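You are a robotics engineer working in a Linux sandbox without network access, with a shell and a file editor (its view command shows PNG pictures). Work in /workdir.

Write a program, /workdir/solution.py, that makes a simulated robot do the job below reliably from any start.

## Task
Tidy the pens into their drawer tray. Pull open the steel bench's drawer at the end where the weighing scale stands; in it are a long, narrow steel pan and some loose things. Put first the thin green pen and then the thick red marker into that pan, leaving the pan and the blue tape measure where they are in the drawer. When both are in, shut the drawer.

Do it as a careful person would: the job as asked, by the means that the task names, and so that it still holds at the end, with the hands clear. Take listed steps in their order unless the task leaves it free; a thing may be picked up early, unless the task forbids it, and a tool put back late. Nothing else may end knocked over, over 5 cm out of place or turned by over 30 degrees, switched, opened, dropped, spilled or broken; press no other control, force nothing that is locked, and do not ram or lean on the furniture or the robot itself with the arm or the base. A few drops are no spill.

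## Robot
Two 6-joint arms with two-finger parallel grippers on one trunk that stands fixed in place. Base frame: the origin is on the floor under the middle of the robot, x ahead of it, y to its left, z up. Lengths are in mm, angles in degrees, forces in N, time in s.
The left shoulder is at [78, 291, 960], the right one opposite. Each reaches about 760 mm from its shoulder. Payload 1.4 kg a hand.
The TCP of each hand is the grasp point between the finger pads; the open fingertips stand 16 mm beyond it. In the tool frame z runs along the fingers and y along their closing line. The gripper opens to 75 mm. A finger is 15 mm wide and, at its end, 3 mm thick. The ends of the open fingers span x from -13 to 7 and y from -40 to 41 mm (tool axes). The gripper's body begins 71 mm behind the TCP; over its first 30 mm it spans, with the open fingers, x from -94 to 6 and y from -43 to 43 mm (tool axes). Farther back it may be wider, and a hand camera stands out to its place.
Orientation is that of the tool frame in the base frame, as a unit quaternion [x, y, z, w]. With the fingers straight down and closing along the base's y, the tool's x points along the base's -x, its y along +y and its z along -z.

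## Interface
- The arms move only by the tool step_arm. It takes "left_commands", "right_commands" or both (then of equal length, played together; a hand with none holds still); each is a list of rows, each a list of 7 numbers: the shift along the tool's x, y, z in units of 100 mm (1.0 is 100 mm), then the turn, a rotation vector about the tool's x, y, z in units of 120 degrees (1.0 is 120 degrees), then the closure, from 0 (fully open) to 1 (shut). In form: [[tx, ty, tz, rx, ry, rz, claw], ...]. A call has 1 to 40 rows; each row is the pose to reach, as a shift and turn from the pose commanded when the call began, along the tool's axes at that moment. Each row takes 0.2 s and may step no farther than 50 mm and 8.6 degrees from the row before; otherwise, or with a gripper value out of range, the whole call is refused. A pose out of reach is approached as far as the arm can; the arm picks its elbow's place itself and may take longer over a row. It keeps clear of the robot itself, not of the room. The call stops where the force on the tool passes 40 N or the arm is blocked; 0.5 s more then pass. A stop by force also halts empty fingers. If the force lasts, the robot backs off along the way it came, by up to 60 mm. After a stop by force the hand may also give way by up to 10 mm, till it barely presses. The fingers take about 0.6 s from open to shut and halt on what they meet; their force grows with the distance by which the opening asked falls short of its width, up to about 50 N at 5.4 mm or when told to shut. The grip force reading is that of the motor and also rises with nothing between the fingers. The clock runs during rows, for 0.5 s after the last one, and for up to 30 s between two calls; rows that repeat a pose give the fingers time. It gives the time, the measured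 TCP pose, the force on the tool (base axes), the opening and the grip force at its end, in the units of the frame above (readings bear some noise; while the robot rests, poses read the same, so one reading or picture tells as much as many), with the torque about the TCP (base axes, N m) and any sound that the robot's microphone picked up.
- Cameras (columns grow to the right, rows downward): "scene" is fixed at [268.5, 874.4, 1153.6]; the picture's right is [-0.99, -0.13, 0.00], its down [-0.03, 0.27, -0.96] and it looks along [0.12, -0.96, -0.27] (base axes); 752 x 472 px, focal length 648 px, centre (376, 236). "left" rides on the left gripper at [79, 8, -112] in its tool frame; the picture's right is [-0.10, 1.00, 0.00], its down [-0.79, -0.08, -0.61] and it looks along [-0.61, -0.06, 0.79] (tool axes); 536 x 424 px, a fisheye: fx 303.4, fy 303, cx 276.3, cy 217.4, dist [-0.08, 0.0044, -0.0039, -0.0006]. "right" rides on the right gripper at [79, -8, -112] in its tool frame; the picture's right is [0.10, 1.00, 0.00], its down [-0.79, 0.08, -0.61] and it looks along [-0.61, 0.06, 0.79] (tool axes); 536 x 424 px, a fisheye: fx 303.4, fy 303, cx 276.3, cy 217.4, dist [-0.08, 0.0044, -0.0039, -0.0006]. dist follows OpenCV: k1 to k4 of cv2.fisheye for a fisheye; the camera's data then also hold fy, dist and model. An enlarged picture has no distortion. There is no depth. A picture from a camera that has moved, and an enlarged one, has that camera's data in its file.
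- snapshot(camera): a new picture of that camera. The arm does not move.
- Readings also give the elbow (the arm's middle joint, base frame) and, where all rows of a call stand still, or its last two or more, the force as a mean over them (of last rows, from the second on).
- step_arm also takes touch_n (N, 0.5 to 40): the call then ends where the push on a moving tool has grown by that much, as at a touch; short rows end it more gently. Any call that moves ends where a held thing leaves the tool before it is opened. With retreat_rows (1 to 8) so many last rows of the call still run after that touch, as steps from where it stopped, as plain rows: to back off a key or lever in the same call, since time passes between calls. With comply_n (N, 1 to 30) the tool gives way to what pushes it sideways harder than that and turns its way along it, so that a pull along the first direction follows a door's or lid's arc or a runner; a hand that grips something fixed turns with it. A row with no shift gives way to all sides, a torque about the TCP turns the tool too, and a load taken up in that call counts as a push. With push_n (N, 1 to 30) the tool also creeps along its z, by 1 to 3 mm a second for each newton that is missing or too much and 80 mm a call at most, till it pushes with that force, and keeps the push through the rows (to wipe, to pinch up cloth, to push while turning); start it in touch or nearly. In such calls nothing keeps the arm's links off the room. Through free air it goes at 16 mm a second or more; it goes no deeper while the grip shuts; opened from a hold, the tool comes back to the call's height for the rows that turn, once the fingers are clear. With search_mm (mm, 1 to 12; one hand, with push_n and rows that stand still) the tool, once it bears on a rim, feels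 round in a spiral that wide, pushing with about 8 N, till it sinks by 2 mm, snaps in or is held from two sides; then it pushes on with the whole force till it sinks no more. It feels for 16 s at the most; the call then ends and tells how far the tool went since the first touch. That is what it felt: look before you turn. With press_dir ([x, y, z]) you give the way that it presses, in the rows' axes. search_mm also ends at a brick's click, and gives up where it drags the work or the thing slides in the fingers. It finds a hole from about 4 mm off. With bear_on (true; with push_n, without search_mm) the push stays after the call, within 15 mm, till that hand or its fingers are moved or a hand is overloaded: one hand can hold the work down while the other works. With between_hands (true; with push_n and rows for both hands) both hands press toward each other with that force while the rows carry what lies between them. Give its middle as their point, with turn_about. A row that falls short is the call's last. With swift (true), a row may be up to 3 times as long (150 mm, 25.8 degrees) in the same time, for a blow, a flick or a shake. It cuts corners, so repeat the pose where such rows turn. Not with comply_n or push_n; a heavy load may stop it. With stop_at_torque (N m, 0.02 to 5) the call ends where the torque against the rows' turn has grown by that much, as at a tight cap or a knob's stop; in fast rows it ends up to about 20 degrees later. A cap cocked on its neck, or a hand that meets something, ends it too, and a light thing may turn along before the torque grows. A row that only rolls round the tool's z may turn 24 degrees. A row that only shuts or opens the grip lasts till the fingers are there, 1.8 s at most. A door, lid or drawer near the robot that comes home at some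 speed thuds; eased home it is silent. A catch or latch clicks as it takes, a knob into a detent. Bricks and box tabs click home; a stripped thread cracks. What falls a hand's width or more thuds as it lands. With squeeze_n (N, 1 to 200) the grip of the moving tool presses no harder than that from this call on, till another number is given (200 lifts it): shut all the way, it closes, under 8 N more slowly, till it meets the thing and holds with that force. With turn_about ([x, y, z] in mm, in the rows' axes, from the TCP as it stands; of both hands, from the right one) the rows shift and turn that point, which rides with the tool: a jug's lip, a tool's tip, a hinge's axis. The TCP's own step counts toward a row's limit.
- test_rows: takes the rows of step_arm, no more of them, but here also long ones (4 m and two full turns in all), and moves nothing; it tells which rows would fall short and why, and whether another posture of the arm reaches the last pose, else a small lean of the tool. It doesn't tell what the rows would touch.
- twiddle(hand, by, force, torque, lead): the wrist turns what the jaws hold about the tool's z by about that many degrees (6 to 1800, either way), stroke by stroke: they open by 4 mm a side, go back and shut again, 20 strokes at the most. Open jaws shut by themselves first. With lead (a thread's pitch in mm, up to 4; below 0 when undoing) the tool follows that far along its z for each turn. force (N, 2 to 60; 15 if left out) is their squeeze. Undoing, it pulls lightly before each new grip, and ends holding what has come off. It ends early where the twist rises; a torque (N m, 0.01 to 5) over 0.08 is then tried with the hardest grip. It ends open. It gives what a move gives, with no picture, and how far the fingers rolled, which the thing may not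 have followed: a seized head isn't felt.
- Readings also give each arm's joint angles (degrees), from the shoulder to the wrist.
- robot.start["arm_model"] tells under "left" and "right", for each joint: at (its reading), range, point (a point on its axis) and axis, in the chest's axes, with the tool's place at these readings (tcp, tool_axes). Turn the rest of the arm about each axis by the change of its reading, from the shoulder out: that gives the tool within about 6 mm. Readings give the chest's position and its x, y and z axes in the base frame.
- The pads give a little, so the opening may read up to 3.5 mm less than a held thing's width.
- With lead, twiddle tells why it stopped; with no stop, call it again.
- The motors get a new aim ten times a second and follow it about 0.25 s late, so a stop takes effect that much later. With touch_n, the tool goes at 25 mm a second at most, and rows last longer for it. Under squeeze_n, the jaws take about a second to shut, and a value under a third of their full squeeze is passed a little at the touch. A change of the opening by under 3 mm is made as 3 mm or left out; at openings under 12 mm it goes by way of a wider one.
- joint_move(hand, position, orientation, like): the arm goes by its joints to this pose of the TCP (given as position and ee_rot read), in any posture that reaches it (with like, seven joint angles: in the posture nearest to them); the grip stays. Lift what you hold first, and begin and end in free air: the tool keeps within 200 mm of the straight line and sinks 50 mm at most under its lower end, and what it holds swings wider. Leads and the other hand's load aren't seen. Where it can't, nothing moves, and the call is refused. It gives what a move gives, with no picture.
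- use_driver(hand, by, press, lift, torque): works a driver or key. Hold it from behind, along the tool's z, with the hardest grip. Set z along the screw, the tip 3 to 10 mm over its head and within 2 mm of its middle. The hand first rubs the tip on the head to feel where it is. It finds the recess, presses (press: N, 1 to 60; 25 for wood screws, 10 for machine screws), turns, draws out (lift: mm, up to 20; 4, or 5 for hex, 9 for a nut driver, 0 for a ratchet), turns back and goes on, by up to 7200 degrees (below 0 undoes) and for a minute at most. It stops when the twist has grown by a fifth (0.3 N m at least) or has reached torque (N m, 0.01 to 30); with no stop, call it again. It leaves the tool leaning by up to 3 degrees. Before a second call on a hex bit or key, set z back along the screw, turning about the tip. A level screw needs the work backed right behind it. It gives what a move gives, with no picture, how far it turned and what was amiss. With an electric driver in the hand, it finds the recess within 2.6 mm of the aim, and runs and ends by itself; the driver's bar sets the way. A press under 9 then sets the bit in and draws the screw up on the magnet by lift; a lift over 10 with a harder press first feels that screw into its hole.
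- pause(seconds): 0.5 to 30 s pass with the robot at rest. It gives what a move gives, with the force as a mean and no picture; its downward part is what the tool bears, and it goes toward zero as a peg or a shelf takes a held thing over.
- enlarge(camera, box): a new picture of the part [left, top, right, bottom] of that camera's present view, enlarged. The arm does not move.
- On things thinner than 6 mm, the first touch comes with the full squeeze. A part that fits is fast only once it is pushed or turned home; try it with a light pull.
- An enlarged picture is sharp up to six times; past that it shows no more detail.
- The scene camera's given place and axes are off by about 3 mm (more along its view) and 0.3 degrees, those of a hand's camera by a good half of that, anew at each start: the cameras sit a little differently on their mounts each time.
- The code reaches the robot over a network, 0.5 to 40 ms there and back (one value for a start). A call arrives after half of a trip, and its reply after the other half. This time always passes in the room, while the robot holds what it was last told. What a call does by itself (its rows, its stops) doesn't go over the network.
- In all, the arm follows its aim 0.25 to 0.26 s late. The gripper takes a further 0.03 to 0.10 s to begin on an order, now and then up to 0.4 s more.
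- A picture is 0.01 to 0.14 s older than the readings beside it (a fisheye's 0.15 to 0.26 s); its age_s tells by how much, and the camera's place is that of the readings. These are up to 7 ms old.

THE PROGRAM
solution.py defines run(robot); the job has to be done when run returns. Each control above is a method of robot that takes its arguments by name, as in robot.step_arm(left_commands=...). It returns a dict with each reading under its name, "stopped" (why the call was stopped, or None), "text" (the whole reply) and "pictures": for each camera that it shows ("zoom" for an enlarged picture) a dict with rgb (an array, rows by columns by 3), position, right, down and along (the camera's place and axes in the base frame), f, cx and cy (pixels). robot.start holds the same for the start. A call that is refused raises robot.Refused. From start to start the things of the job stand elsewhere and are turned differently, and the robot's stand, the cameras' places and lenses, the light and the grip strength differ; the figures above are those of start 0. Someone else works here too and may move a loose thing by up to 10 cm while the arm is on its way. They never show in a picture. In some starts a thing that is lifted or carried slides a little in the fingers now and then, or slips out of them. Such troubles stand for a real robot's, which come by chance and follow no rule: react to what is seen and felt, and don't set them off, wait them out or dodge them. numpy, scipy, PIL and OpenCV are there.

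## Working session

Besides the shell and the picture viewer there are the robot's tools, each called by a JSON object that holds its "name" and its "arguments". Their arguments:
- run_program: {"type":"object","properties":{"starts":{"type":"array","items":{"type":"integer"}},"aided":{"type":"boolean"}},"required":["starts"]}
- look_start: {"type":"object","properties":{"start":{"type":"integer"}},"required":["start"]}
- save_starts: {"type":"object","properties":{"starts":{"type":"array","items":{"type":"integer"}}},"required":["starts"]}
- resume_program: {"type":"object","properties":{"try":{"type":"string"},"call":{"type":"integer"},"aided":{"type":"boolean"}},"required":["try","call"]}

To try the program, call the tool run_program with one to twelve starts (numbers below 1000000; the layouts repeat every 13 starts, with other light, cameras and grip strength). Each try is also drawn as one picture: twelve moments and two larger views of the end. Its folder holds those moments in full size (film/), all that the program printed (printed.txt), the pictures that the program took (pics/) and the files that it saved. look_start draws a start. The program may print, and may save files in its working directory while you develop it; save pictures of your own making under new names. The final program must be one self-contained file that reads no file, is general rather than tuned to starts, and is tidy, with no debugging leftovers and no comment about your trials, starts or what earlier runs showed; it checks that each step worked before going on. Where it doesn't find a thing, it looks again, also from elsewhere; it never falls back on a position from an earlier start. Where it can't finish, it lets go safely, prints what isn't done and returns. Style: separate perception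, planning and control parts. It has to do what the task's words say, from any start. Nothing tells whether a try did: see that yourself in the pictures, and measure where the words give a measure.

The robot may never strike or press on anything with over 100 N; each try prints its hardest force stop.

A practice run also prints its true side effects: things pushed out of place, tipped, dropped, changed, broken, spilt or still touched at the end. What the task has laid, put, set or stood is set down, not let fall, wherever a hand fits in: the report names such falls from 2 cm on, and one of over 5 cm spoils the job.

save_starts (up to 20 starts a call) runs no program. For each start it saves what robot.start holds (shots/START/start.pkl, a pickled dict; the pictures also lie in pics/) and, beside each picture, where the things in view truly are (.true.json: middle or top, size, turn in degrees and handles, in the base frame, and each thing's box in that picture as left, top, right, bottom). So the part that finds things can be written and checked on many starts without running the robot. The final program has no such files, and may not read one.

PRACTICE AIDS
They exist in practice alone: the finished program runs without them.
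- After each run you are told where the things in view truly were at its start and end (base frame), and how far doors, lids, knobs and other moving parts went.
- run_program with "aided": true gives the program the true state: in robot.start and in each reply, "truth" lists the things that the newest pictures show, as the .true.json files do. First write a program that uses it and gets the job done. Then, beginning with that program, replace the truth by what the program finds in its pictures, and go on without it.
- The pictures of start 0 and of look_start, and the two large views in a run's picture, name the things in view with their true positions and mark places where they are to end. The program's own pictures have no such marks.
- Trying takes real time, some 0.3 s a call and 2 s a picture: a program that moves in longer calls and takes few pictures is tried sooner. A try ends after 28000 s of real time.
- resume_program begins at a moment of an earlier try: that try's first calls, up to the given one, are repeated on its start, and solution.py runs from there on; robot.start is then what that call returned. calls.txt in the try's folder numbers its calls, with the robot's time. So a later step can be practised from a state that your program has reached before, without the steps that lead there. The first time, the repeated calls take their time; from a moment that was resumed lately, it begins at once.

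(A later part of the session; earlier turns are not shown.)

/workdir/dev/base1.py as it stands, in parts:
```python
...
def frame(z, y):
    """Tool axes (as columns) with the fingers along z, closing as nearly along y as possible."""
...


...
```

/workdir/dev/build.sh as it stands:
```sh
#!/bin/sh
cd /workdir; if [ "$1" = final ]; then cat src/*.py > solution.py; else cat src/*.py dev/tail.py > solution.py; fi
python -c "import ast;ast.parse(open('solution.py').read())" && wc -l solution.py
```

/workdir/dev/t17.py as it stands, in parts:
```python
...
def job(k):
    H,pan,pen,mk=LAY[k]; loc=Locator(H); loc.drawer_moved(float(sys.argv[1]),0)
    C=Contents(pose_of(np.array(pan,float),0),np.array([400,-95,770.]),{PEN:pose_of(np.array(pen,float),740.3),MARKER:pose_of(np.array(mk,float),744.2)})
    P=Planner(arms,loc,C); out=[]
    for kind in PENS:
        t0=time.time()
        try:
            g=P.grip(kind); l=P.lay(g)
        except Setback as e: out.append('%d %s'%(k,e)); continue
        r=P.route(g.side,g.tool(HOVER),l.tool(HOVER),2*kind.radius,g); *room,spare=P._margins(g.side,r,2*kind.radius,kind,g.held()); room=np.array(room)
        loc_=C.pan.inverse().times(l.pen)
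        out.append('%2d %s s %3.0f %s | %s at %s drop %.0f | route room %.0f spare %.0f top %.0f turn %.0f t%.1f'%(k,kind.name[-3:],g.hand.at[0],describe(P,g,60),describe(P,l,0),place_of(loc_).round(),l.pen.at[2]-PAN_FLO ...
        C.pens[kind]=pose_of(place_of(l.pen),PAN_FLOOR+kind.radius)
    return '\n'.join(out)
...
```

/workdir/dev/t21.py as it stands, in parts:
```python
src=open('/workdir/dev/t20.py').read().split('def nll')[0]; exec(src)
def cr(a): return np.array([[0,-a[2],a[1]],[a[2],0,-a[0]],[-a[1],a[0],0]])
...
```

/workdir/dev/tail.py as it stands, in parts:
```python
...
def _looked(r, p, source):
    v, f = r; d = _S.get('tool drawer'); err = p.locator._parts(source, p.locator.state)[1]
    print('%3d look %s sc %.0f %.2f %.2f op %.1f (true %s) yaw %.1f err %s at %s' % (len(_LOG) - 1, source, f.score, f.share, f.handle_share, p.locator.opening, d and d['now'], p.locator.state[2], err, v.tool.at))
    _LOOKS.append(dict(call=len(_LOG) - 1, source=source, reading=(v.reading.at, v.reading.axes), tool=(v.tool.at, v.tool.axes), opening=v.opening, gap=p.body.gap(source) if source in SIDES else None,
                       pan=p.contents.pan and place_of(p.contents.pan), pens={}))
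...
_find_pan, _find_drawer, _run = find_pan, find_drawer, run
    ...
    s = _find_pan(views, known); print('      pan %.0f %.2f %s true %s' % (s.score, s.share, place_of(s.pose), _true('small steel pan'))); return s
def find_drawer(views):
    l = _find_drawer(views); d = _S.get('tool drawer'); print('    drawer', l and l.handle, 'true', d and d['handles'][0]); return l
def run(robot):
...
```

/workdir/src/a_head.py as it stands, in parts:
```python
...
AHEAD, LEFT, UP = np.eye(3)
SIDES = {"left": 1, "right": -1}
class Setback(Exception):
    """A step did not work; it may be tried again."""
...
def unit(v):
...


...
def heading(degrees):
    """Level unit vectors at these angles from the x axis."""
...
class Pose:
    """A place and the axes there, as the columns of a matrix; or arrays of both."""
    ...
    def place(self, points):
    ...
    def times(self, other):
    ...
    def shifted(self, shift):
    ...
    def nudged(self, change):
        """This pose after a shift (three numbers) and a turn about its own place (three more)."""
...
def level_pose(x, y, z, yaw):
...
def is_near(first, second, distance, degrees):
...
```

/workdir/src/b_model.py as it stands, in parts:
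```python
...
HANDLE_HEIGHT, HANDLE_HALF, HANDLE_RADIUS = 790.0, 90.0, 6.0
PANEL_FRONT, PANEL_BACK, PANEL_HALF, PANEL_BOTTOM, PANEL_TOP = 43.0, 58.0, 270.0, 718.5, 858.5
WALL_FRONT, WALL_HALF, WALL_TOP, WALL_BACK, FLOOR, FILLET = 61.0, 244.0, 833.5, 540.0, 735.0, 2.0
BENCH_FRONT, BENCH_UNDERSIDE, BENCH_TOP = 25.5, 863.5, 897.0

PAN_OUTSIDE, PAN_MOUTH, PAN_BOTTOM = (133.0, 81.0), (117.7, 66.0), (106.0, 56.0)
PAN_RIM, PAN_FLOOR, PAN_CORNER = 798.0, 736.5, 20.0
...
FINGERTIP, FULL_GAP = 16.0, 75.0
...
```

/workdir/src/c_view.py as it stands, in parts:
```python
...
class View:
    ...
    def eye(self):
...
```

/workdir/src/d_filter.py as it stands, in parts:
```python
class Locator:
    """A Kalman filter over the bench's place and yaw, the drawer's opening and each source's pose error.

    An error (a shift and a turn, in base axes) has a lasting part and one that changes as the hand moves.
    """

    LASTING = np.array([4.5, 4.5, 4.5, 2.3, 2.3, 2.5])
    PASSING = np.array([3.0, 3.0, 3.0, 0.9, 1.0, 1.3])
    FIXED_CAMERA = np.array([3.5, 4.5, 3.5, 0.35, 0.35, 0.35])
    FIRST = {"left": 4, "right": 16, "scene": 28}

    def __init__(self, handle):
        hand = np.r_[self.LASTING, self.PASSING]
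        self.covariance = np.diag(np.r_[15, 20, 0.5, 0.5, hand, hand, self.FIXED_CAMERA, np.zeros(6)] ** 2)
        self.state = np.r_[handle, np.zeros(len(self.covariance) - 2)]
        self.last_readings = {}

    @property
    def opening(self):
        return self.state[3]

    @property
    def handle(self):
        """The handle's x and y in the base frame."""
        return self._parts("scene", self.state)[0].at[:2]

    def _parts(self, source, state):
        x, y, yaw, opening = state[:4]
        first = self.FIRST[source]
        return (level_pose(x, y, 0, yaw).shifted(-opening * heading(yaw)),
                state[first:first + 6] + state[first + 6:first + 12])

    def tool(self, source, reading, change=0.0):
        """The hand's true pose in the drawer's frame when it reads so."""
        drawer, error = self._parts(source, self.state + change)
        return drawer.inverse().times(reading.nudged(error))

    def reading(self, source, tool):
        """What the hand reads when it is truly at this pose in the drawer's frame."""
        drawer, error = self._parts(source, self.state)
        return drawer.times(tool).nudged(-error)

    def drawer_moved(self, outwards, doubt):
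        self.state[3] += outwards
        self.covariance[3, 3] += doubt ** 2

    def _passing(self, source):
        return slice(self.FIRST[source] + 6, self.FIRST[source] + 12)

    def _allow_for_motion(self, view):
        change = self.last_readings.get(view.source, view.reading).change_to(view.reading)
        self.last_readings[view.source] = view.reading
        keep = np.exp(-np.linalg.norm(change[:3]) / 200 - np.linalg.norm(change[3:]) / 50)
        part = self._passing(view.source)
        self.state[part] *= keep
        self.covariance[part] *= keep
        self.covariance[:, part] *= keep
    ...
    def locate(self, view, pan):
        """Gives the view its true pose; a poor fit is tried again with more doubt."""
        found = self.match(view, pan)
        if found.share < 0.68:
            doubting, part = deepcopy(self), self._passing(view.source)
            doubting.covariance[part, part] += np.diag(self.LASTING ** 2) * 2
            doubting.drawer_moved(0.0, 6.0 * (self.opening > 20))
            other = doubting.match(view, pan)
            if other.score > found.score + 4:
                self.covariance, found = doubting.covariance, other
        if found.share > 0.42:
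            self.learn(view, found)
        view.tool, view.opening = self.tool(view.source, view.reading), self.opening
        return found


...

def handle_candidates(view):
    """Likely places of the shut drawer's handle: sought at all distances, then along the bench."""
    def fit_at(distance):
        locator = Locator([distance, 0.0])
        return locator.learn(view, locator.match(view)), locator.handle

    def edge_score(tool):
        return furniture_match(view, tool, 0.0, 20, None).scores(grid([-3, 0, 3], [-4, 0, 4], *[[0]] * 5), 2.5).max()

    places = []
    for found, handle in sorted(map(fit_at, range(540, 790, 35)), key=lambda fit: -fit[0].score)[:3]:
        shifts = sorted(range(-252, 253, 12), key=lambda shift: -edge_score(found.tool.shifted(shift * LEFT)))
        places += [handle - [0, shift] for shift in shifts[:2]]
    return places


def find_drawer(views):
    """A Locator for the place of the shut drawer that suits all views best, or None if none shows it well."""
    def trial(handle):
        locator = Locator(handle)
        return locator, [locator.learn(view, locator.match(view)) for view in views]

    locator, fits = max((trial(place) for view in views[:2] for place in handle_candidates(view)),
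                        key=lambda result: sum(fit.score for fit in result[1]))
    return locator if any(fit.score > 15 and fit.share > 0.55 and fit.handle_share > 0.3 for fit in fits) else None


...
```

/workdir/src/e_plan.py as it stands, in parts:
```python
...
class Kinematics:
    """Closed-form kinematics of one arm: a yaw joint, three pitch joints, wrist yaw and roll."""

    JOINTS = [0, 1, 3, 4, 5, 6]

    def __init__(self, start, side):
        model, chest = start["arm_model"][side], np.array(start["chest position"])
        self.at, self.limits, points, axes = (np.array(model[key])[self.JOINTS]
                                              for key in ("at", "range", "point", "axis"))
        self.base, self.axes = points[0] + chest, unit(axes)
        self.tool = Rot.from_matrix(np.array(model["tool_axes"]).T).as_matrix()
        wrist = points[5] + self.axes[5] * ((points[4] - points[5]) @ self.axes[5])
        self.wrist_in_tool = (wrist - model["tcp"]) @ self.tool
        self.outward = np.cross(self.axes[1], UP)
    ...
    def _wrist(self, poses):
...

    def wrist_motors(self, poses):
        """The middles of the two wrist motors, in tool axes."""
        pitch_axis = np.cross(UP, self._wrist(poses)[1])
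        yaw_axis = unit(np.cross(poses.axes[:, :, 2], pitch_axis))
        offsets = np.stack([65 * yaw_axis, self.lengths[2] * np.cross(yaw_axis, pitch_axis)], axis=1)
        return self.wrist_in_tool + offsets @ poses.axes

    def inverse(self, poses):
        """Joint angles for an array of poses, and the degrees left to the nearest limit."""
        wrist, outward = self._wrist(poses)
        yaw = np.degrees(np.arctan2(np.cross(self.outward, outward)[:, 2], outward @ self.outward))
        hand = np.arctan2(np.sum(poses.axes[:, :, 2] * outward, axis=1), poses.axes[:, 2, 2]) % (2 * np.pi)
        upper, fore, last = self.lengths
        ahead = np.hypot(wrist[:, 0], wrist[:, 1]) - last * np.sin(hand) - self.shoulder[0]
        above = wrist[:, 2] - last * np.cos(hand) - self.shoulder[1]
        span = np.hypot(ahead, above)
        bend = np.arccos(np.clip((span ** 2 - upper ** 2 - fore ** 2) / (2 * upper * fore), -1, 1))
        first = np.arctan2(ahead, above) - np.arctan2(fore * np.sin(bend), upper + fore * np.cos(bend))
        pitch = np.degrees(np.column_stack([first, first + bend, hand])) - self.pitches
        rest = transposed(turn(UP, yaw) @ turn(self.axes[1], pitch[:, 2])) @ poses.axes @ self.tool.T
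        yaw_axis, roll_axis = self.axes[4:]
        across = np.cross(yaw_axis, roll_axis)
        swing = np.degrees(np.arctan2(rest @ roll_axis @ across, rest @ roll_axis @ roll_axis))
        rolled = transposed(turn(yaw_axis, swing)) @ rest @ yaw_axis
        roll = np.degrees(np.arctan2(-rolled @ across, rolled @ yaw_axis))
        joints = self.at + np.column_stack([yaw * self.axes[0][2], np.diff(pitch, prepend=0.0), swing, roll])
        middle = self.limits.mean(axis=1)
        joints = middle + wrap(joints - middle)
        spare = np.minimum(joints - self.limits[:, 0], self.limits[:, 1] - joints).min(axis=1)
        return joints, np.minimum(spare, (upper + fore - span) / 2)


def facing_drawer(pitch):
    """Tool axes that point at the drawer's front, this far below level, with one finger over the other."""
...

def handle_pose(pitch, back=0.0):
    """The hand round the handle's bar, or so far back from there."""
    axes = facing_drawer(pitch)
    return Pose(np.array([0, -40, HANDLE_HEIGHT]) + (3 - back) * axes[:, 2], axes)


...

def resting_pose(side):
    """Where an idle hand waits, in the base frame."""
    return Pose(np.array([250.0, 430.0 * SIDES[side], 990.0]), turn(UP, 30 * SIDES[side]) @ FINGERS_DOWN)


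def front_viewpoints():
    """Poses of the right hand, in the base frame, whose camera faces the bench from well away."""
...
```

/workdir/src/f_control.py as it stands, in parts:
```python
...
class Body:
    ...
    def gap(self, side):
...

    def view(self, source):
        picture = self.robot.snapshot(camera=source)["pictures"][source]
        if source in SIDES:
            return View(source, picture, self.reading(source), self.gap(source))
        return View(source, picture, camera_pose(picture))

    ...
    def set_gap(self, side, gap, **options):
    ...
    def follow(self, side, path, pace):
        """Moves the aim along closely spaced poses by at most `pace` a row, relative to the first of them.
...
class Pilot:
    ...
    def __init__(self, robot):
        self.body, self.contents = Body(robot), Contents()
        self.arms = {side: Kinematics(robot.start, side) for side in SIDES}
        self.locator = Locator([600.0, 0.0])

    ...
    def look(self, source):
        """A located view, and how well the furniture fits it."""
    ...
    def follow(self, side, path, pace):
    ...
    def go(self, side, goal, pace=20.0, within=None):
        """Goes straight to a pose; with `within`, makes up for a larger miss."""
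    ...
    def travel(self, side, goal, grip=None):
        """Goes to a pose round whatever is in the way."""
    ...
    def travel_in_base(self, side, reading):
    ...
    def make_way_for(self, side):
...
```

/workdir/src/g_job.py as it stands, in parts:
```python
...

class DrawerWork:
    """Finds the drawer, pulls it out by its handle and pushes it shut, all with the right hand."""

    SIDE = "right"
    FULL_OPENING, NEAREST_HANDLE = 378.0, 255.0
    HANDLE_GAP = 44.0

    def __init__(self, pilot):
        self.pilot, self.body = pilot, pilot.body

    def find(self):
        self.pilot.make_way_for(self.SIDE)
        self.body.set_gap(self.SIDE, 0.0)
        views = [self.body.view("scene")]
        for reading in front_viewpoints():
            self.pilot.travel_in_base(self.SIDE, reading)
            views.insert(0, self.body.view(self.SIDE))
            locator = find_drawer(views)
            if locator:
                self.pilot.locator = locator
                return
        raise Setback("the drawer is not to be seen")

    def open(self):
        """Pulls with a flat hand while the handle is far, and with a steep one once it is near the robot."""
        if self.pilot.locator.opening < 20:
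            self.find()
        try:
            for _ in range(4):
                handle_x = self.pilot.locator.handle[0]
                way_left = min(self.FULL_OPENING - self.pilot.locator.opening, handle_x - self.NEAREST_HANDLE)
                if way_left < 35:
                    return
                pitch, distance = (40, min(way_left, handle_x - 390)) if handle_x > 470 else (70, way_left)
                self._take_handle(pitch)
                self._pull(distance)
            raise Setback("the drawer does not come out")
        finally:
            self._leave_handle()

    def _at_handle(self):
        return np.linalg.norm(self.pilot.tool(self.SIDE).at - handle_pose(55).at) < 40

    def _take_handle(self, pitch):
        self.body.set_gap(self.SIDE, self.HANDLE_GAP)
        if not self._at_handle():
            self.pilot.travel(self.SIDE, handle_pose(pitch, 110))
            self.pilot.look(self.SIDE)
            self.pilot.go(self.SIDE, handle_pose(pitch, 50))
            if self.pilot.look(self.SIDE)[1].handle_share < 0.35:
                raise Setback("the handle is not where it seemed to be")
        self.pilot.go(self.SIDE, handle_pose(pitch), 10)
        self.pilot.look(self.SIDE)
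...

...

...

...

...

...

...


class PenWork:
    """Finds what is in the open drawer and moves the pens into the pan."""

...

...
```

```bash
cd /workdir && python - <<'E'
import re
def sub(f,a,b):
    s=open(f).read(); assert s.count(a)==1,(f,a,s.count(a)); open(f,'w').write(s.replace(a,b))
def between(f,a,b,new):
    s=open(f).read(); i=s.index(a); j=s.index(b,i); open(f,'w').write(s[:i]+new+s[j:])
f='src/d_filter.py'
between(f,'class Locator:','    def drawer_moved','''class Locator:
    """A Kalman filter over the bench's place and yaw, the drawer's opening and each camera's pose error.

    A hand's error has a lasting part (a shift, and offsets of the three wrist joints) and a passing
    one (a shift and a turn) that changes as the hand moves. The fixed camera has only the latter.
    """

    LASTING = np.array([6.5, 6.5, 6.5, 2.6, 1.6, 2.1])
    PASSING = np.array([2.6, 2.6, 2.6, 0.6, 0.6, 0.7])
    SURPRISE = np.array([6.0, 6.0, 6.0, 2.5, 2.5, 2.5])
    FIXED_CAMERA = np.array([3.5, 4.5, 3.5, 0.35, 0.35, 0.35])
    FIRST = {"left": 4, "right": 16, "scene": 28}

    def __init__(self, arms, handle):
        hand = np.r_[self.LASTING, self.PASSING]
        self.covariance = np.diag(np.r_[15, 20, 0.5, 0.5, hand, hand, np.zeros(6), self.FIXED_CAMERA] ** 2)
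        self.state = np.r_[handle, np.zeros(len(self.covariance) - 2)]
        self.arms, self.last_readings = arms, {}

    @property
    def opening(self):
        return self.state[3]

    @property
    def handle(self):
        """The handle's x and y in the base frame."""
        return self._drawer(self.state).at[:2]

    @staticmethod
    def _drawer(state):
        x, y, yaw, opening = state[:4]
        return level_pose(x, y, 0, yaw).shifted(-opening * heading(yaw))

    def _error(self, source, poses, state):
        shift, offsets, passing = np.split(state[self.FIRST[source]:][:12], [3, 6])
        by_wrist = self.arms[source].change_by_wrist(poses, offsets) if source in SIDES else 0.0
        return np.r_[shift, 0, 0, 0] + by_wrist + passing

    def tool(self, source, reading, change=0.0):
        """The hand's true pose in the drawer's frame when it reads so."""
        state = self.state + change
        return self._drawer(state).inverse().times(reading.nudged(self._error(source, reading, state)))

    def reading(self, source, tool):
        """What the hand reads when it is truly at this pose in the drawer's frame."""
        pose = self._drawer(self.state).times(tool)
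        return pose.nudged(-self._error(source, pose, self.state))

''')
sub(f,'np.diag(self.LASTING ** 2) * 2','np.diag(self.SURPRISE ** 2)')
sub(f,'def handle_candidates(view):','def handle_candidates(arms, view):')
sub(f,'Locator([distance, 0.0])','Locator(arms, [distance, 0.0])')
sub(f,'def find_drawer(views):','def find_drawer(arms, views):')
sub(f,'locator = Locator(handle)','locator = Locator(arms, handle)')
sub(f,'handle_candidates(view)),','handle_candidates(arms, view)),')
f='src/e_plan.py'
between(f,'    def wrist_motors','    def inverse','''    def _wrist_joints(self, poses):
        """The axes of the wrist's pitch, yaw and roll joints, and the way from the TCP to a point on each."""
        pitch, roll = np.cross(UP, self._wrist(poses)[1]), poses.axes[..., 2]
        yaw = unit(np.cross(roll, pitch))
        offsets = np.stack([self.lengths[2] * np.cross(yaw, pitch), self.YAW_MOTOR * yaw, 0 * roll], axis=-2)
        return np.stack([pitch, yaw, roll], axis=-2), (poses.axes @ self.wrist_in_tool)[..., None, :] + offsets

    def wrist_motors(self, poses):
        """The middles of the wrist's pitch and yaw motors, in tool axes."""
        return self._wrist_joints(poses)[1][..., :2, :] @ poses.axes

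    def change_by_wrist(self, poses, angles):
        """The tool's shift and turn when the three wrist joints turn by these small angles."""
        axes, points = self._wrist_joints(poses)
        return angles @ np.concatenate([np.radians(np.cross(points, axes)), axes], axis=-1)

''')
sub(f,"    JOINTS = [0, 1, 3, 4, 5, 6]\n","    JOINTS = [0, 1, 3, 4, 5, 6]\n    YAW_MOTOR = 65.0      # how far that motor stands out from the wrist's middle\n")
between(f,'def handle_pose','def resting_pose','''def handle_pose(back=0.0):
    """The hand round the handle's bar, or so far back from there."""
    axes = facing_drawer(42)
    return Pose(np.array([0, -40, HANDLE_HEIGHT]) + (3 - back) * axes[:, 2], axes)


@dataclass(frozen=True)
class Stroke:
    """A move of the drawer to one end of its travel by the shut fingertips, which bear on its front."""
    tips: tuple
    way: int            # along x
    pitches: tuple      # of the hand, with the handle near the robot and far from it
    end: float          # the opening there
    force: float        # with which it is pressed to that end

    def poses(self, leads, handle_x):
        """The hand with its fingertips so far beyond where they bear."""
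        shifts = self.way * np.asarray(leads)
        axes = facing_drawer(np.interp(handle_x + shifts, (240, 470), self.pitches))
        return Pose(self.tips + np.multiply.outer(shifts, AHEAD) - FINGERTIP * axes[..., 2], axes)

    def lead(self, tool):
        return self.way * (tool.place(FINGERTIP * UP)[0] - self.tips[0])


DRAW_OUT = Stroke((WALL_FRONT + 6, -120, WALL_TOP - 12), -1, (105, 95), TRAVEL, 0.0)
PUSH_HOME = Stroke((PANEL_FRONT - 2, -70, HANDLE_HEIGHT + 35), 1, (78, 20), 0.0, 26.0)


''')
sub('src/b_model.py',"BENCH_FRONT, BENCH_UNDERSIDE, BENCH_TOP = 25.5, 863.5, 897.0\n","BENCH_FRONT, BENCH_UNDERSIDE, BENCH_TOP = 25.5, 863.5, 897.0\nTRAVEL = 380.0\n")
f='src/f_control.py'
sub(f,'Locator([600.0, 0.0])','Locator(self.arms, [600.0, 0.0])')
sub(f,'''    def view(self, source):''','''    def force(self, side):
        return np.array(self.reply[f"{side}_wrist_force"])

    def view(self, source):''')
f='src/g_job.py'
between(f,'class DrawerWork:','class PenWork:','''class DrawerWork:
    """Finds the drawer, pulls it out and pushes it shut, all with the right hand."""

    SIDE = "right"
    NEAREST_HANDLE = 345.0      # the hand cannot hold the handle nearer to the trunk
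    HANDLE_GAP = 44.0
    CLEARANCE, SMALL_STEP = 20.0, 4.0

    def __init__(self, pilot):
        self.pilot, self.body = pilot, pilot.body

    def open(self):
        """Pulls by the handle as far as the hand can hold that, and the rest from behind the front."""
        if self.pilot.locator.opening < 20:
            self._find()
        if self._way_by_handle() > 70:
            try:
                self._take_handle()
                self._pull(self._way_by_handle())
            finally:
                self._leave_handle()
        if self._way_by_handle() > 70:
            raise Setback("the drawer does not come out")
        self._slide(DRAW_OUT)
        if self.pilot.locator.opening < TRAVEL - 30:
            raise Setback("the drawer is not fully out")

    def shut(self):
        self.pilot.make_way_for(self.SIDE)
        if not self._slide(PUSH_HOME) or self.pilot.locator.opening > 8:
            raise Setback("the drawer is not home")

    def _find(self):
        self.pilot.make_way_for(self.SIDE)
        self.body.set_gap(self.SIDE, 0.0)
        views = [self.body.view("scene")]
        for reading in front_viewpoints():
            self.pilot.travel_in_base(self.SIDE, reading)
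            views.insert(0, self.body.view(self.SIDE))
            locator = find_drawer(self.pilot.arms, views)
            if locator:
                self.pilot.locator = locator
                return
        raise Setback("the drawer is not to be seen")

    def _way_by_handle(self):
        return self.pilot.locator.handle[0] - self.NEAREST_HANDLE

    def _take_handle(self):
        self.body.set_gap(self.SIDE, self.HANDLE_GAP)
        self.pilot.travel(self.SIDE, handle_pose(110))
        self.pilot.look(self.SIDE)
        self.pilot.go(self.SIDE, handle_pose(50))
        if self.pilot.look(self.SIDE)[1].handle_share < 0.35:
            raise Setback("the handle is not where it seemed to be")
        self.pilot.go(self.SIDE, handle_pose(), 10)
        self.pilot.look(self.SIDE)
        self.pilot.go(self.SIDE, handle_pose(), 10)
        self.body.set_gap(self.SIDE, 0.0, squeeze_n=200)
        if not HANDLE_RADIUS < self.body.gap(self.SIDE) < 3 * HANDLE_RADIUS:
            raise Setback("the fingers missed the handle")

    def _pull(self, distance):
        """Pulls, takes the strain off the soft arm, lets go and looks how far the drawer came."""
        start, doubt = self.pilot.tool(self.SIDE), 25.0
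        try:
            came = -self.pilot.shift(self.SIDE, -distance * AHEAD, 10)[0]
            self.pilot.shift(self.SIDE, np.clip(distance - came, 0, 40) * AHEAD, 8)
            doubt = 3.0 if self.body.gap(self.SIDE) > HANDLE_RADIUS else doubt
        finally:
            self.pilot.locator.drawer_moved(start.at[0] - self.pilot.tool(self.SIDE).at[0], doubt)
        self.body.set_gap(self.SIDE, self.HANDLE_GAP)
        self.pilot.look(self.SIDE)

    def _leave_handle(self):
        self.body.set_gap(self.SIDE, self.HANDLE_GAP)
        if is_near(self.pilot.tool(self.SIDE), handle_pose(), 40, 30):
            self.pilot.shift(self.SIDE, -25 * handle_pose().axes[:, 2], 15)
            self.pilot.shift(self.SIDE, 90 * UP, 25)

    def _slide(self, stroke):
        """Sets the fingers on the front, makes the stroke and looks; tells whether the drawer met its stop."""
        ready = stroke.poses(-self.CLEARANCE, self.pilot.locator.handle[0])
        self.body.set_gap(self.SIDE, 0.0)
        self.pilot.travel(self.SIDE, ready.shifted(-70 * ready.axes[:, 2]))
        self.pilot.look(self.SIDE)
        self.pilot.go(self.SIDE, ready, 15, within=4)
        try:
            return self._press_on(stroke)
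        finally:
            self.pilot.shift(self.SIDE, -70 * self.pilot.tool(self.SIDE).axes[:, 2], 20)
            self.pilot.locator.drawer_moved(0.0, 5.0)
            self.pilot.look(self.SIDE)

    def _press_on(self, stroke):
        """The soft arm trails its aim, so the aim goes on by the way that is left, till the drawer stands."""
        locator, lead = self.pilot.locator, -self.CLEARANCE

        def aim_at(goal, pace):
            self.pilot.follow(self.SIDE, stroke.poses(np.linspace(lead, goal, 200), locator.handle[0]), pace)

        try:
            for short, pace in [(20, 10), (5, 5)] + [(0, 3)] * 14:
                way_left = stroke.way * (locator.opening - stroke.end)
                goal = max(lead, 0) + max(way_left - short, self.SMALL_STEP)
                try:
                    aim_at(goal, pace)
                finally:
                    went = max(stroke.lead(self.pilot.tool(self.SIDE)), 0)
                    locator.drawer_moved(-stroke.way * went, 0.02 * went)
                    lead = goal - went
                stands = went < self.SMALL_STEP / 2 and abs(self.body.force(self.SIDE)[0]) >= stroke.force
                if stands and way_left < 12:
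                    return True
            return False
        finally:
            aim_at(-self.CLEARANCE, 10)


''')
f='dev/tail.py'
sub(f,"err = p.locator._parts(source, p.locator.state)[1]","err = p.locator.state[p.locator.FIRST[source]:][:12]")
sub(f,"def find_drawer(views):\n    l = _find_drawer(views)","def find_drawer(arms, views):\n    l = _find_drawer(arms, views)")
sub('dev/t17.py','Locator(H)','Locator(arms,H)')
E
cat > dev/t22.py <<'E'
exec(open('/workdir/dev/t20.py').read().split('def nll')[0])
K=Kinematics(st,'right')
r=[r for r in R if r['side']=='right'][3]; P=Pose(*r['read']); print(r['J'][:,3:].T); print(K.change_by_wrist(P,np.eye(3)))
arms={s:Kinematics(st,s) for s in SIDES}
for H in ((626,0),(626,-100),(676,-50),(676,0)):
    L=Locator(arms,H)
    def sp(P): return K.inverse(L.reading('right',P if P.at.ndim>1 else P[None]))[1].min().round()
    o=[sp(handle_pose()),sp(handle_pose(110))]; L.drawer_moved(H[0]-345,0); o.append(sp(handle_pose()))
    for hx in (415,370):
        L.state[3]=H[0]-hx; rd=DRAW_OUT.poses(-20.,hx); o+=['hook',sp(rd),sp(rd.shifted(-70*rd.axes[:,2])),sp(DRAW_OUT.poses(np.linspace(-20,380-L.opening+60,20),hx))]
    L.state[3]=380; hx=L.handle[0]; rd=PUSH_HOME.poses(-20.,hx); o+=['push',sp(rd),sp(rd.shifted(-70*rd.axes[:,2])),sp(PUSH_HOME.poses(np.linspace(-20,380+30,40),hx))]
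    print(H,*o)
E
python dev/t22.py; dev/build.sh
```

```text
[[-2.8 -2.8 -0.5 -0.7  0.7 -0. ]
 [ 1.6 -2.1  1.3 -0.7 -0.7 -0.3]
 [-0.7  0.  -0.3  0.4 -0.  -0.9]]
[[-2.8 -2.8 -0.5 -0.7  0.7  0. ]
 [-1.6  2.1 -1.3  0.7  0.7  0.3]
 [-0.7  0.  -0.3  0.4 -0.  -0.9]]
(626, 0) 24.0 53.0 47.0 hook -3.0 -14.0 -3.0 hook 12.0 -10.0 12.0 push 50.0 35.0 31.0
(626, -100) 45.0 49.0 27.0 hook 13.0 -7.0 13.0 hook 19.0 3.0 19.0 push 37.0 37.0 24.0
(676, -50) 16.0 49.0 38.0 hook 9.0 -15.0 9.0 hook 16.0 -1.0 16.0 push 46.0 46.0 20.0
(676, 0) 3.0 34.0 47.0 hook -3.0 -14.0 -3.0 hook 12.0 -10.0 12.0 push 57.0 43.0 9.0
1698 solution.py
```

```bash
cd /workdir && sed -i 's/DRAW_OUT = Stroke((WALL_FRONT + 6, -120, WALL_TOP - 12), -1, (105, 95)/DRAW_OUT = Stroke((WALL_FRONT + 6, -170, WALL_TOP - 12), -1, (110, 77)/' src/e_plan.py && python dev/t22.py | tail -4; dev/build.sh
```

```text
(626, 0) 24.0 53.0 47.0 hook 37.0 25.0 23.0 hook 33.0 19.0 23.0 push 50.0 35.0 31.0
(626, -100) 45.0 49.0 27.0 hook 38.0 29.0 25.0 hook 37.0 23.0 25.0 push 37.0 37.0 24.0
(676, -50) 16.0 49.0 38.0 hook 40.0 27.0 25.0 hook 35.0 22.0 25.0 push 46.0 46.0 20.0
(676, 0) 3.0 34.0 47.0 hook 37.0 25.0 23.0 hook 33.0 19.0 23.0 push 57.0 43.0 9.0
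1698 solution.py
```

{"name": "run_program", "arguments": {"starts": [1,2,3], "aided": true}}

```text
start 1: the program ran to its end; ended at 206 s after 104 calls; force stops 0; side effects: none; picture: runs/009_start1/film.png
truly, at the start (base frame, mm): tool drawer middle [816.0, -50.0, 771.0], slid to 0.0 (shut 0.0, open 380.0)
truly, at the end (base frame, mm): tool drawer middle [816.0, -50.0, 771.0], slid to -0.0 (shut 0.0, open 380.0); pen middle [857.0, -86.0, 744.0], turned -80.0 degrees; small steel pan middle [838.0, -111.0, 767.0], turned -72.0 degrees
truly, parts that move: tool drawer slides from 0 (shut) to 380 (open) mm: 0 at the start, 0 to 380 on the way, -0 at the end; bucket handle turns from 93 (shut) to -93 (open) degrees: 93 at the start, 93 to 93 on the way, 93 at the end
2   move right t 163 to [201.9 -74.  786.8] miss [ 3.6 -0.5  1.2  0.5 -0.5  0.2] F [-0.7 -0.4  2.1] gap 15.8
 83   move right t 164 to [201.9 -74.  786.8] miss [ 0.7 -0.9 -0.8  0.   0.1 -0.1] F [-1.5 -0.6  0.3] gap 15.8
 84   move right t 166 to [201.3 -73.1 756.8] miss [ 0.4 -1.4  1.  -0.4  0.3 -0.1] F [-1.2 -0.8  1. ] gap 15.8
 85   gap right 28 -> 28.8 force 0
 86   move right t 170 to [203.3 -76.1 853.8] miss [ -3.1  -0.1 -10.6  -0.7   1.1  -0.2] F [ 3.9  0.5 -0.7] gap 28.8
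 87 look right sc 31 0.77 0.00 op 378.3 (true 380.0) yaw -0.3 err [ 0.8  1.5 -4.5  1.  -2.6  1.  -2.1 -0.1 -1.9 -0.2 -0.3  0.1] at [199.5 -76.3 841.5]
      green pen 0.95 seen 1.00 [230.9 -32.8 -80.7] true [231. -36. -80.]
      red marker 0.82 seen 1.00 [191.1 -58.5 -80.9] true [193. -65. -80.]
 88   gap right 0 -> 0.0 force 27
 89   move right t 175 to [  3.1 -70.  909.1] miss [ 0.6 -1.8  2.4  0.3 -0.2  0.1] F [0.2 0.8 0.1] gap 0.0
 90 look right sc 43 0.79 0.75 op 379.1 (true 380.0) yaw -0.3 err [ 0.8  1.5 -4.7  1.  -2.6  1.   0.2 -0.3 -2.2 -0.2 -0.3 -0. ] at [  6.8 -72.  911. ]
 91   move right t 177 to [ 17.7 -70.  840.7] miss [-0.6  2.7  4.7  0.5 -0.6 -0.2] F [-0.5 -1.3  1.6] gap 0.0
 92   move right t 178 to [ 17.7 -70.  840.7] miss [-0.3 -0.2 -1.3 -0.3 -0.1 -0.3] F [-0.9  1.6  0.8] gap 0.0
 94   move right t 187 to [385.  -70.  830.5] miss [-21.9 -12.1 -26.1  -4.    5.1  -2.7] F [-14.3  -2.8   4.3] gap 0.0
 95   move right t 190 to [ 85.9 -70.  830.5] miss [-20.5 -12.3 -25.7  -3.8   5.2  -3.2] F [-14.8  -2.9   4.2] gap 0.0
 96   move right t 191 to [ 51.  -70.  830.5] miss [-19.6 -12.1 -25.8  -3.8   5.1  -3.4] F [-14.1  -3.9   3.2] gap 0.0
 97   move right t 192 to [ 50.1 -70.  830.5] miss [-22.3 -12.4 -25.7  -4.1   5.5  -3.6] F [-21.2  -4.5   5.8] gap 0.0
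 98   move right t 194 to [ 52.9 -70.  830.5] miss [-26.1 -12.3 -25.8  -4.9   6.1  -4.2] F [-23.8  -4.3   6.5] gap 0.0
 99   move right t 195 to [ 56.8 -70.  830.5] miss [-29.9 -12.5 -26.1  -5.3   6.4  -4.6] F [-26.8  -5.5   8.3] gap 0.0
100   move right t 197 to [  6.  -70.  830.5] miss [ -2.   -5.5 -15.1  -0.9   1.4  -0.5] F [ 3.6  1.5 -3.5] gap 0.0
101   move right t 199 to [-61.2 -74.5 841. ] miss [ 2.5  2.2  2.8 -0.5 -0.3  0.9] F [ 3.7  1.8 -3.2] gap 0.0
102 look right sc 41 0.87 0.68 op 4.4 (true -0.0) yaw -0.3 err [ 0.3  1.6 -4.8  0.9 -2.7  1.  -3.4  0.9 -0.6  0.  -0.1 -0.1] at [-56.7 -71.2 845.5]
104   move right t 206 to [-380.4 -373.7  985.4] miss [-4.9  2.1 -2.8  1.2 -1.1 -0.3] F [-2.8  1.2 -1.8] gap 0.0
Done.

start 2: the program ran to its end; ended at 230 s after 127 calls; force stops 0; side effects: none; picture: runs/009_start2/film.png
truly, at the start (base frame, mm): tool drawer middle [866.0, -50.0, 771.0], slid to 0.0 (shut 0.0, open 380.0)
truly, at the end (base frame, mm): tool drawer middle [866.0, -50.0, 771.0], slid to -0.0 (shut 0.0, open 380.0)
truly, parts that move: tool drawer slides from 0 (shut) to 380 (open) mm: 0 at the start, 0 to 380 on the way, -0 at the end; bucket handle turns from 93 (shut) to -93 (open) degrees: 93 at the start, 93 to 93 on the way, 93 at the end
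ss [ 4.6 -2.1  4.4  0.2 -0.6  0.3] F [-1.8 -0.3  1.6] gap 15.8
101   move right t 192 to [269.2 -98.7 789.9] miss [ 0.5  0.4 -2.9  0.2  0.1 -0.3] F [ 0.8  0.2 -0.1] gap 15.8
102   move right t 194 to [270.1 -89.6 759.9] miss [-1.1 -0.1  4.6  0.1  0.2  0. ] F [-5.5 -2.8  0.7] gap 15.8
103   move right t 195 to [269.  -89.8 760.9] miss [ 0.   0.1  3.4 -0.  -0.   0. ] F [-1.9 -2.4  2.7] gap 15.8
104   gap right 28 -> 28.8 force 0
105   move right t 199 to [ 267.  -120.4  856.9] miss [ -5.3   2.  -17.1  -0.7   1.8   0.2] F [ 0.4  0.  -2.3] gap 28.8
106 look right sc 23 0.72 0.00 op 385.7 (true 380.0) yaw 0.4 err [ 2.9  4.1 -3.2  4.8  0.5  0.3 -4.3 -0.9 -1.  -0.2  0.   0.5] at [ 260.6 -118.2  837.9]
      green pen 0.93 seen 1.00 [300.5 -76.   95.6] true [300. -78.  95.]
      red marker 0.73 seen 1.00 [268.4 -81.  -82.6] true [267. -89. -83.]
107   gap right 0 -> 0.0 force 40
108   move right t 204 to [ -3.8 -70.  907.4] miss [ 2.2 -0.8  1.3 -0.2 -0.7 -0.1] F [-1.9 -3.4 -2.7] gap 0.0
109 look right sc 40 0.75 0.62 op 384.9 (true 380.0) yaw 0.4 err [ 2.8  4.1 -3.2  4.8  0.5  0.3 -1.5 -0.2 -0.1 -0.  -0.1 -0. ] at [  0.3 -70.2 909.5]
110   move right t 207 to [ 16.4 -70.  840.3] miss [-0.4  3.2  5.4  0.6 -0.7 -0.2] F [-1.4  1.4  2.5] gap 0.0
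111   move right t 208 to [ 16.4 -70.  840.3] miss [-0.5 -0.5 -0.2  0.1  0.2  0.2] F [-0.8  0.5  1.8] gap 0.0
113   move right t 217 to [390.9 -70.  830.5] miss [-15.   -5.7 -19.9  -2.6   3.7  -2.2] F [-13.1  -2.6   3.8] gap 0.0
114   move right t 219 to [ 71.7 -70.  830.5] miss [-15.   -5.5 -19.7  -2.5   3.7  -2.7] F [-14.5  -3.2   4.1] gap 0.0
115   move right t 220 to [ 46.3 -70.  830.5] miss [-19.2  -5.5 -20.   -3.4   4.7  -3.4] F [-21.4  -4.2   7.3] gap 0.0
116   move right t 222 to [ 50.1 -70.  830.5] miss [-23.4  -5.7 -19.9  -4.3   5.2  -4.1] F [-25.7  -4.    8.7] gap 0.0
117   move right t 223 to [ 54.2 -70.  830.5] miss [-27.5  -5.7 -19.8  -5.3   5.9  -5.1] F [-28.9  -4.4   9. ] gap 0.0
118   move right t 225 to [  6.  -70.  830.5] miss [ -0.8  -4.7 -19.3  -0.8   2.   -0.3] F [ 5.   2.1 -3.4] gap 0.0
119   move right t 227 to [-59.7 -74.  837.4] miss [ 1.5  3.1  1.  -0.6  0.1  0.8] F [ 4.4  1.8 -2.1] gap 0.0
120 look right sc 41 0.90 0.71 op 5.0 (true -0.0) yaw 0.4 err [ 2.7  4.1 -3.6  4.8  0.4  0.2 -2.3 -0.4 -4.5 -0.2 -0.1 -0. ] at [-58.6 -71.1 833.6]
Setback: a move was refused (row 10 steps farther than a row can; nothing moved)
Setback: a move was refused (row 1 steps farther than a row can; nothing moved)
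Done.

start 3: the program ran to its end; ended at 219 s after 109 calls; force stops 0; side effects: none; picture: runs/009_start3/film.png
truly, at the start (base frame, mm): tool drawer middle [816.0, -50.0, 771.0], slid to 0.0 (shut 0.0, open 380.0)
truly, at the end (base frame, mm): tool drawer middle [816.0, -50.0, 771.0], slid to -0.0 (shut 0.0, open 380.0)
truly, parts that move: tool drawer slides from 0 (shut) to 380 (open) mm: 0 at the start, 0 to 380 on the way, -0 at the end; bucket handle turns from 93 (shut) to -93 (open) degrees: 93 at the start, 93 to 93 on the way, 93 at the end
 174 to [ 220.3 -128.8  783.9] miss [ 5.   1.4 12.2  0.4 -1.4 -0.5] F [-0.3 -0.6  2.4] gap 15.8
 88   move right t 176 to [ 220.3 -128.8  783.9] miss [-0.3 -1.4 -1.7 -0.2  0.1 -0. ] F [-1.6 -0.8  1.2] gap 15.8
 89   move right t 177 to [ 220.3 -129.3  753.9] miss [ 0.1 -0.2  4.9 -0.1  0.1  0.1] F [-3.1 -0.2  3. ] gap 15.8
 90   move right t 178 to [ 220.5 -129.6  754.9] miss [-0.3 -0.1  0.4 -0.1  0.  -0. ] F [-2.3 -0.4  2.1] gap 15.8
 91   gap right 28 -> 28.7 force 0
 92   move right t 182 to [ 220.2 -127.6  850.9] miss [ -3.8  -2.5 -14.6  -0.5   1.4   0.2] F [ 1.9  0.6 -1.4] gap 28.7
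 93 look right sc 19 0.89 0.00 op 379.8 (true 380.0) yaw 0.2 err [-3.2  1.3 -5.3 -1.1 -0.5  0.   0.7 -1.5 -1.7 -0.1 -0.6 -0.3] at [ 216.9 -131.4  836.6]
      green pen 0.80 seen 0.87 [ 244.4 -102.9  149.4] true [246. -99. 150.]
      red marker 0.91 seen 1.00 [ 227.1 -139.   -30. ] true [ 226. -137.  -30.]
 94   gap right 0 -> 0.0 force 44
 95   move right t 190 to [  3.1 -70.  909.1] miss [ 0.5  0.4  1.8  0.   0.3 -0.4] F [1.9 2.7 1.2] gap 0.0
 96 look right sc 41 0.79 0.64 op 379.4 (true 380.0) yaw 0.2 err [-3.3  1.3 -5.5 -1.1 -0.5  0.1 -1.3 -0.7 -1.4 -0.3 -0.2 -0.2] at [  1.  -68.9 911.1]
 97   move right t 192 to [ 17.7 -70.  840.7] miss [ 0.4  3.2  4.7  0.7 -0.8 -0. ] F [-0.8 -0.9  1.3] gap 0.0
 98   move right t 193 to [ 17.7 -70.  840.7] miss [-0.2 -2.1 -1.2 -0.4 -0.2  0.4] F [-0.3 -0.5  2.2] gap 0.0
100   move right t 202 to [385.4 -70.  830.5] miss [-22.8 -11.4 -27.5  -4.3   5.2  -2.9] F [-15.1  -3.    3.7] gap 0.0
101   move right t 205 to [ 87.7 -70.  830.5] miss [-20.9 -11.8 -26.6  -4.2   5.1  -3.4] F [-16.8  -3.6   4.3] gap 0.0
102   move right t 206 to [ 51.4 -70.  830.5] miss [-21.6 -11.7 -26.7  -4.2   5.1  -3.4] F [-16.   -3.9   4.8] gap 0.0
103   move right t 207 to [ 52.1 -70.  830.5] miss [-24.4 -11.3 -27.   -4.6   5.5  -3.9] F [-23.   -4.9   7.1] gap 0.0
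104   move right t 209 to [ 55.  -70.  830.5] miss [-28.1 -11.2 -26.8  -5.6   6.2  -4.7] F [-27.2  -5.3   8.9] gap 0.0
105   move right t 211 to [  6.  -70.  830.5] miss [ -1.3  -4.8 -14.3  -1.    1.2  -0.5] F [ 4.1  2.  -2.4] gap 0.0
106   move right t 212 to [-60.5 -73.8 841.5] miss [ 1.3  2.4  1.3 -0.1 -0.1  1. ] F [ 3.8  2.  -2.7] gap 0.0
107 look right sc 39 0.89 0.77 op 4.8 (true -0.0) yaw 0.2 err [-3.8  1.4 -5.2 -1.2 -0.6 -0.  -3.  -1.4  2.6 -0.3 -0.   0.2] at [-56.  -72.4 847.4]
109   move right t 219 to [-378.8 -384.3  986.5] miss [-4.2  0.6 -5.   0.6 -0.4  0.1] F [ 0.6  0.9 -1.5] gap 0.0
Done.
```

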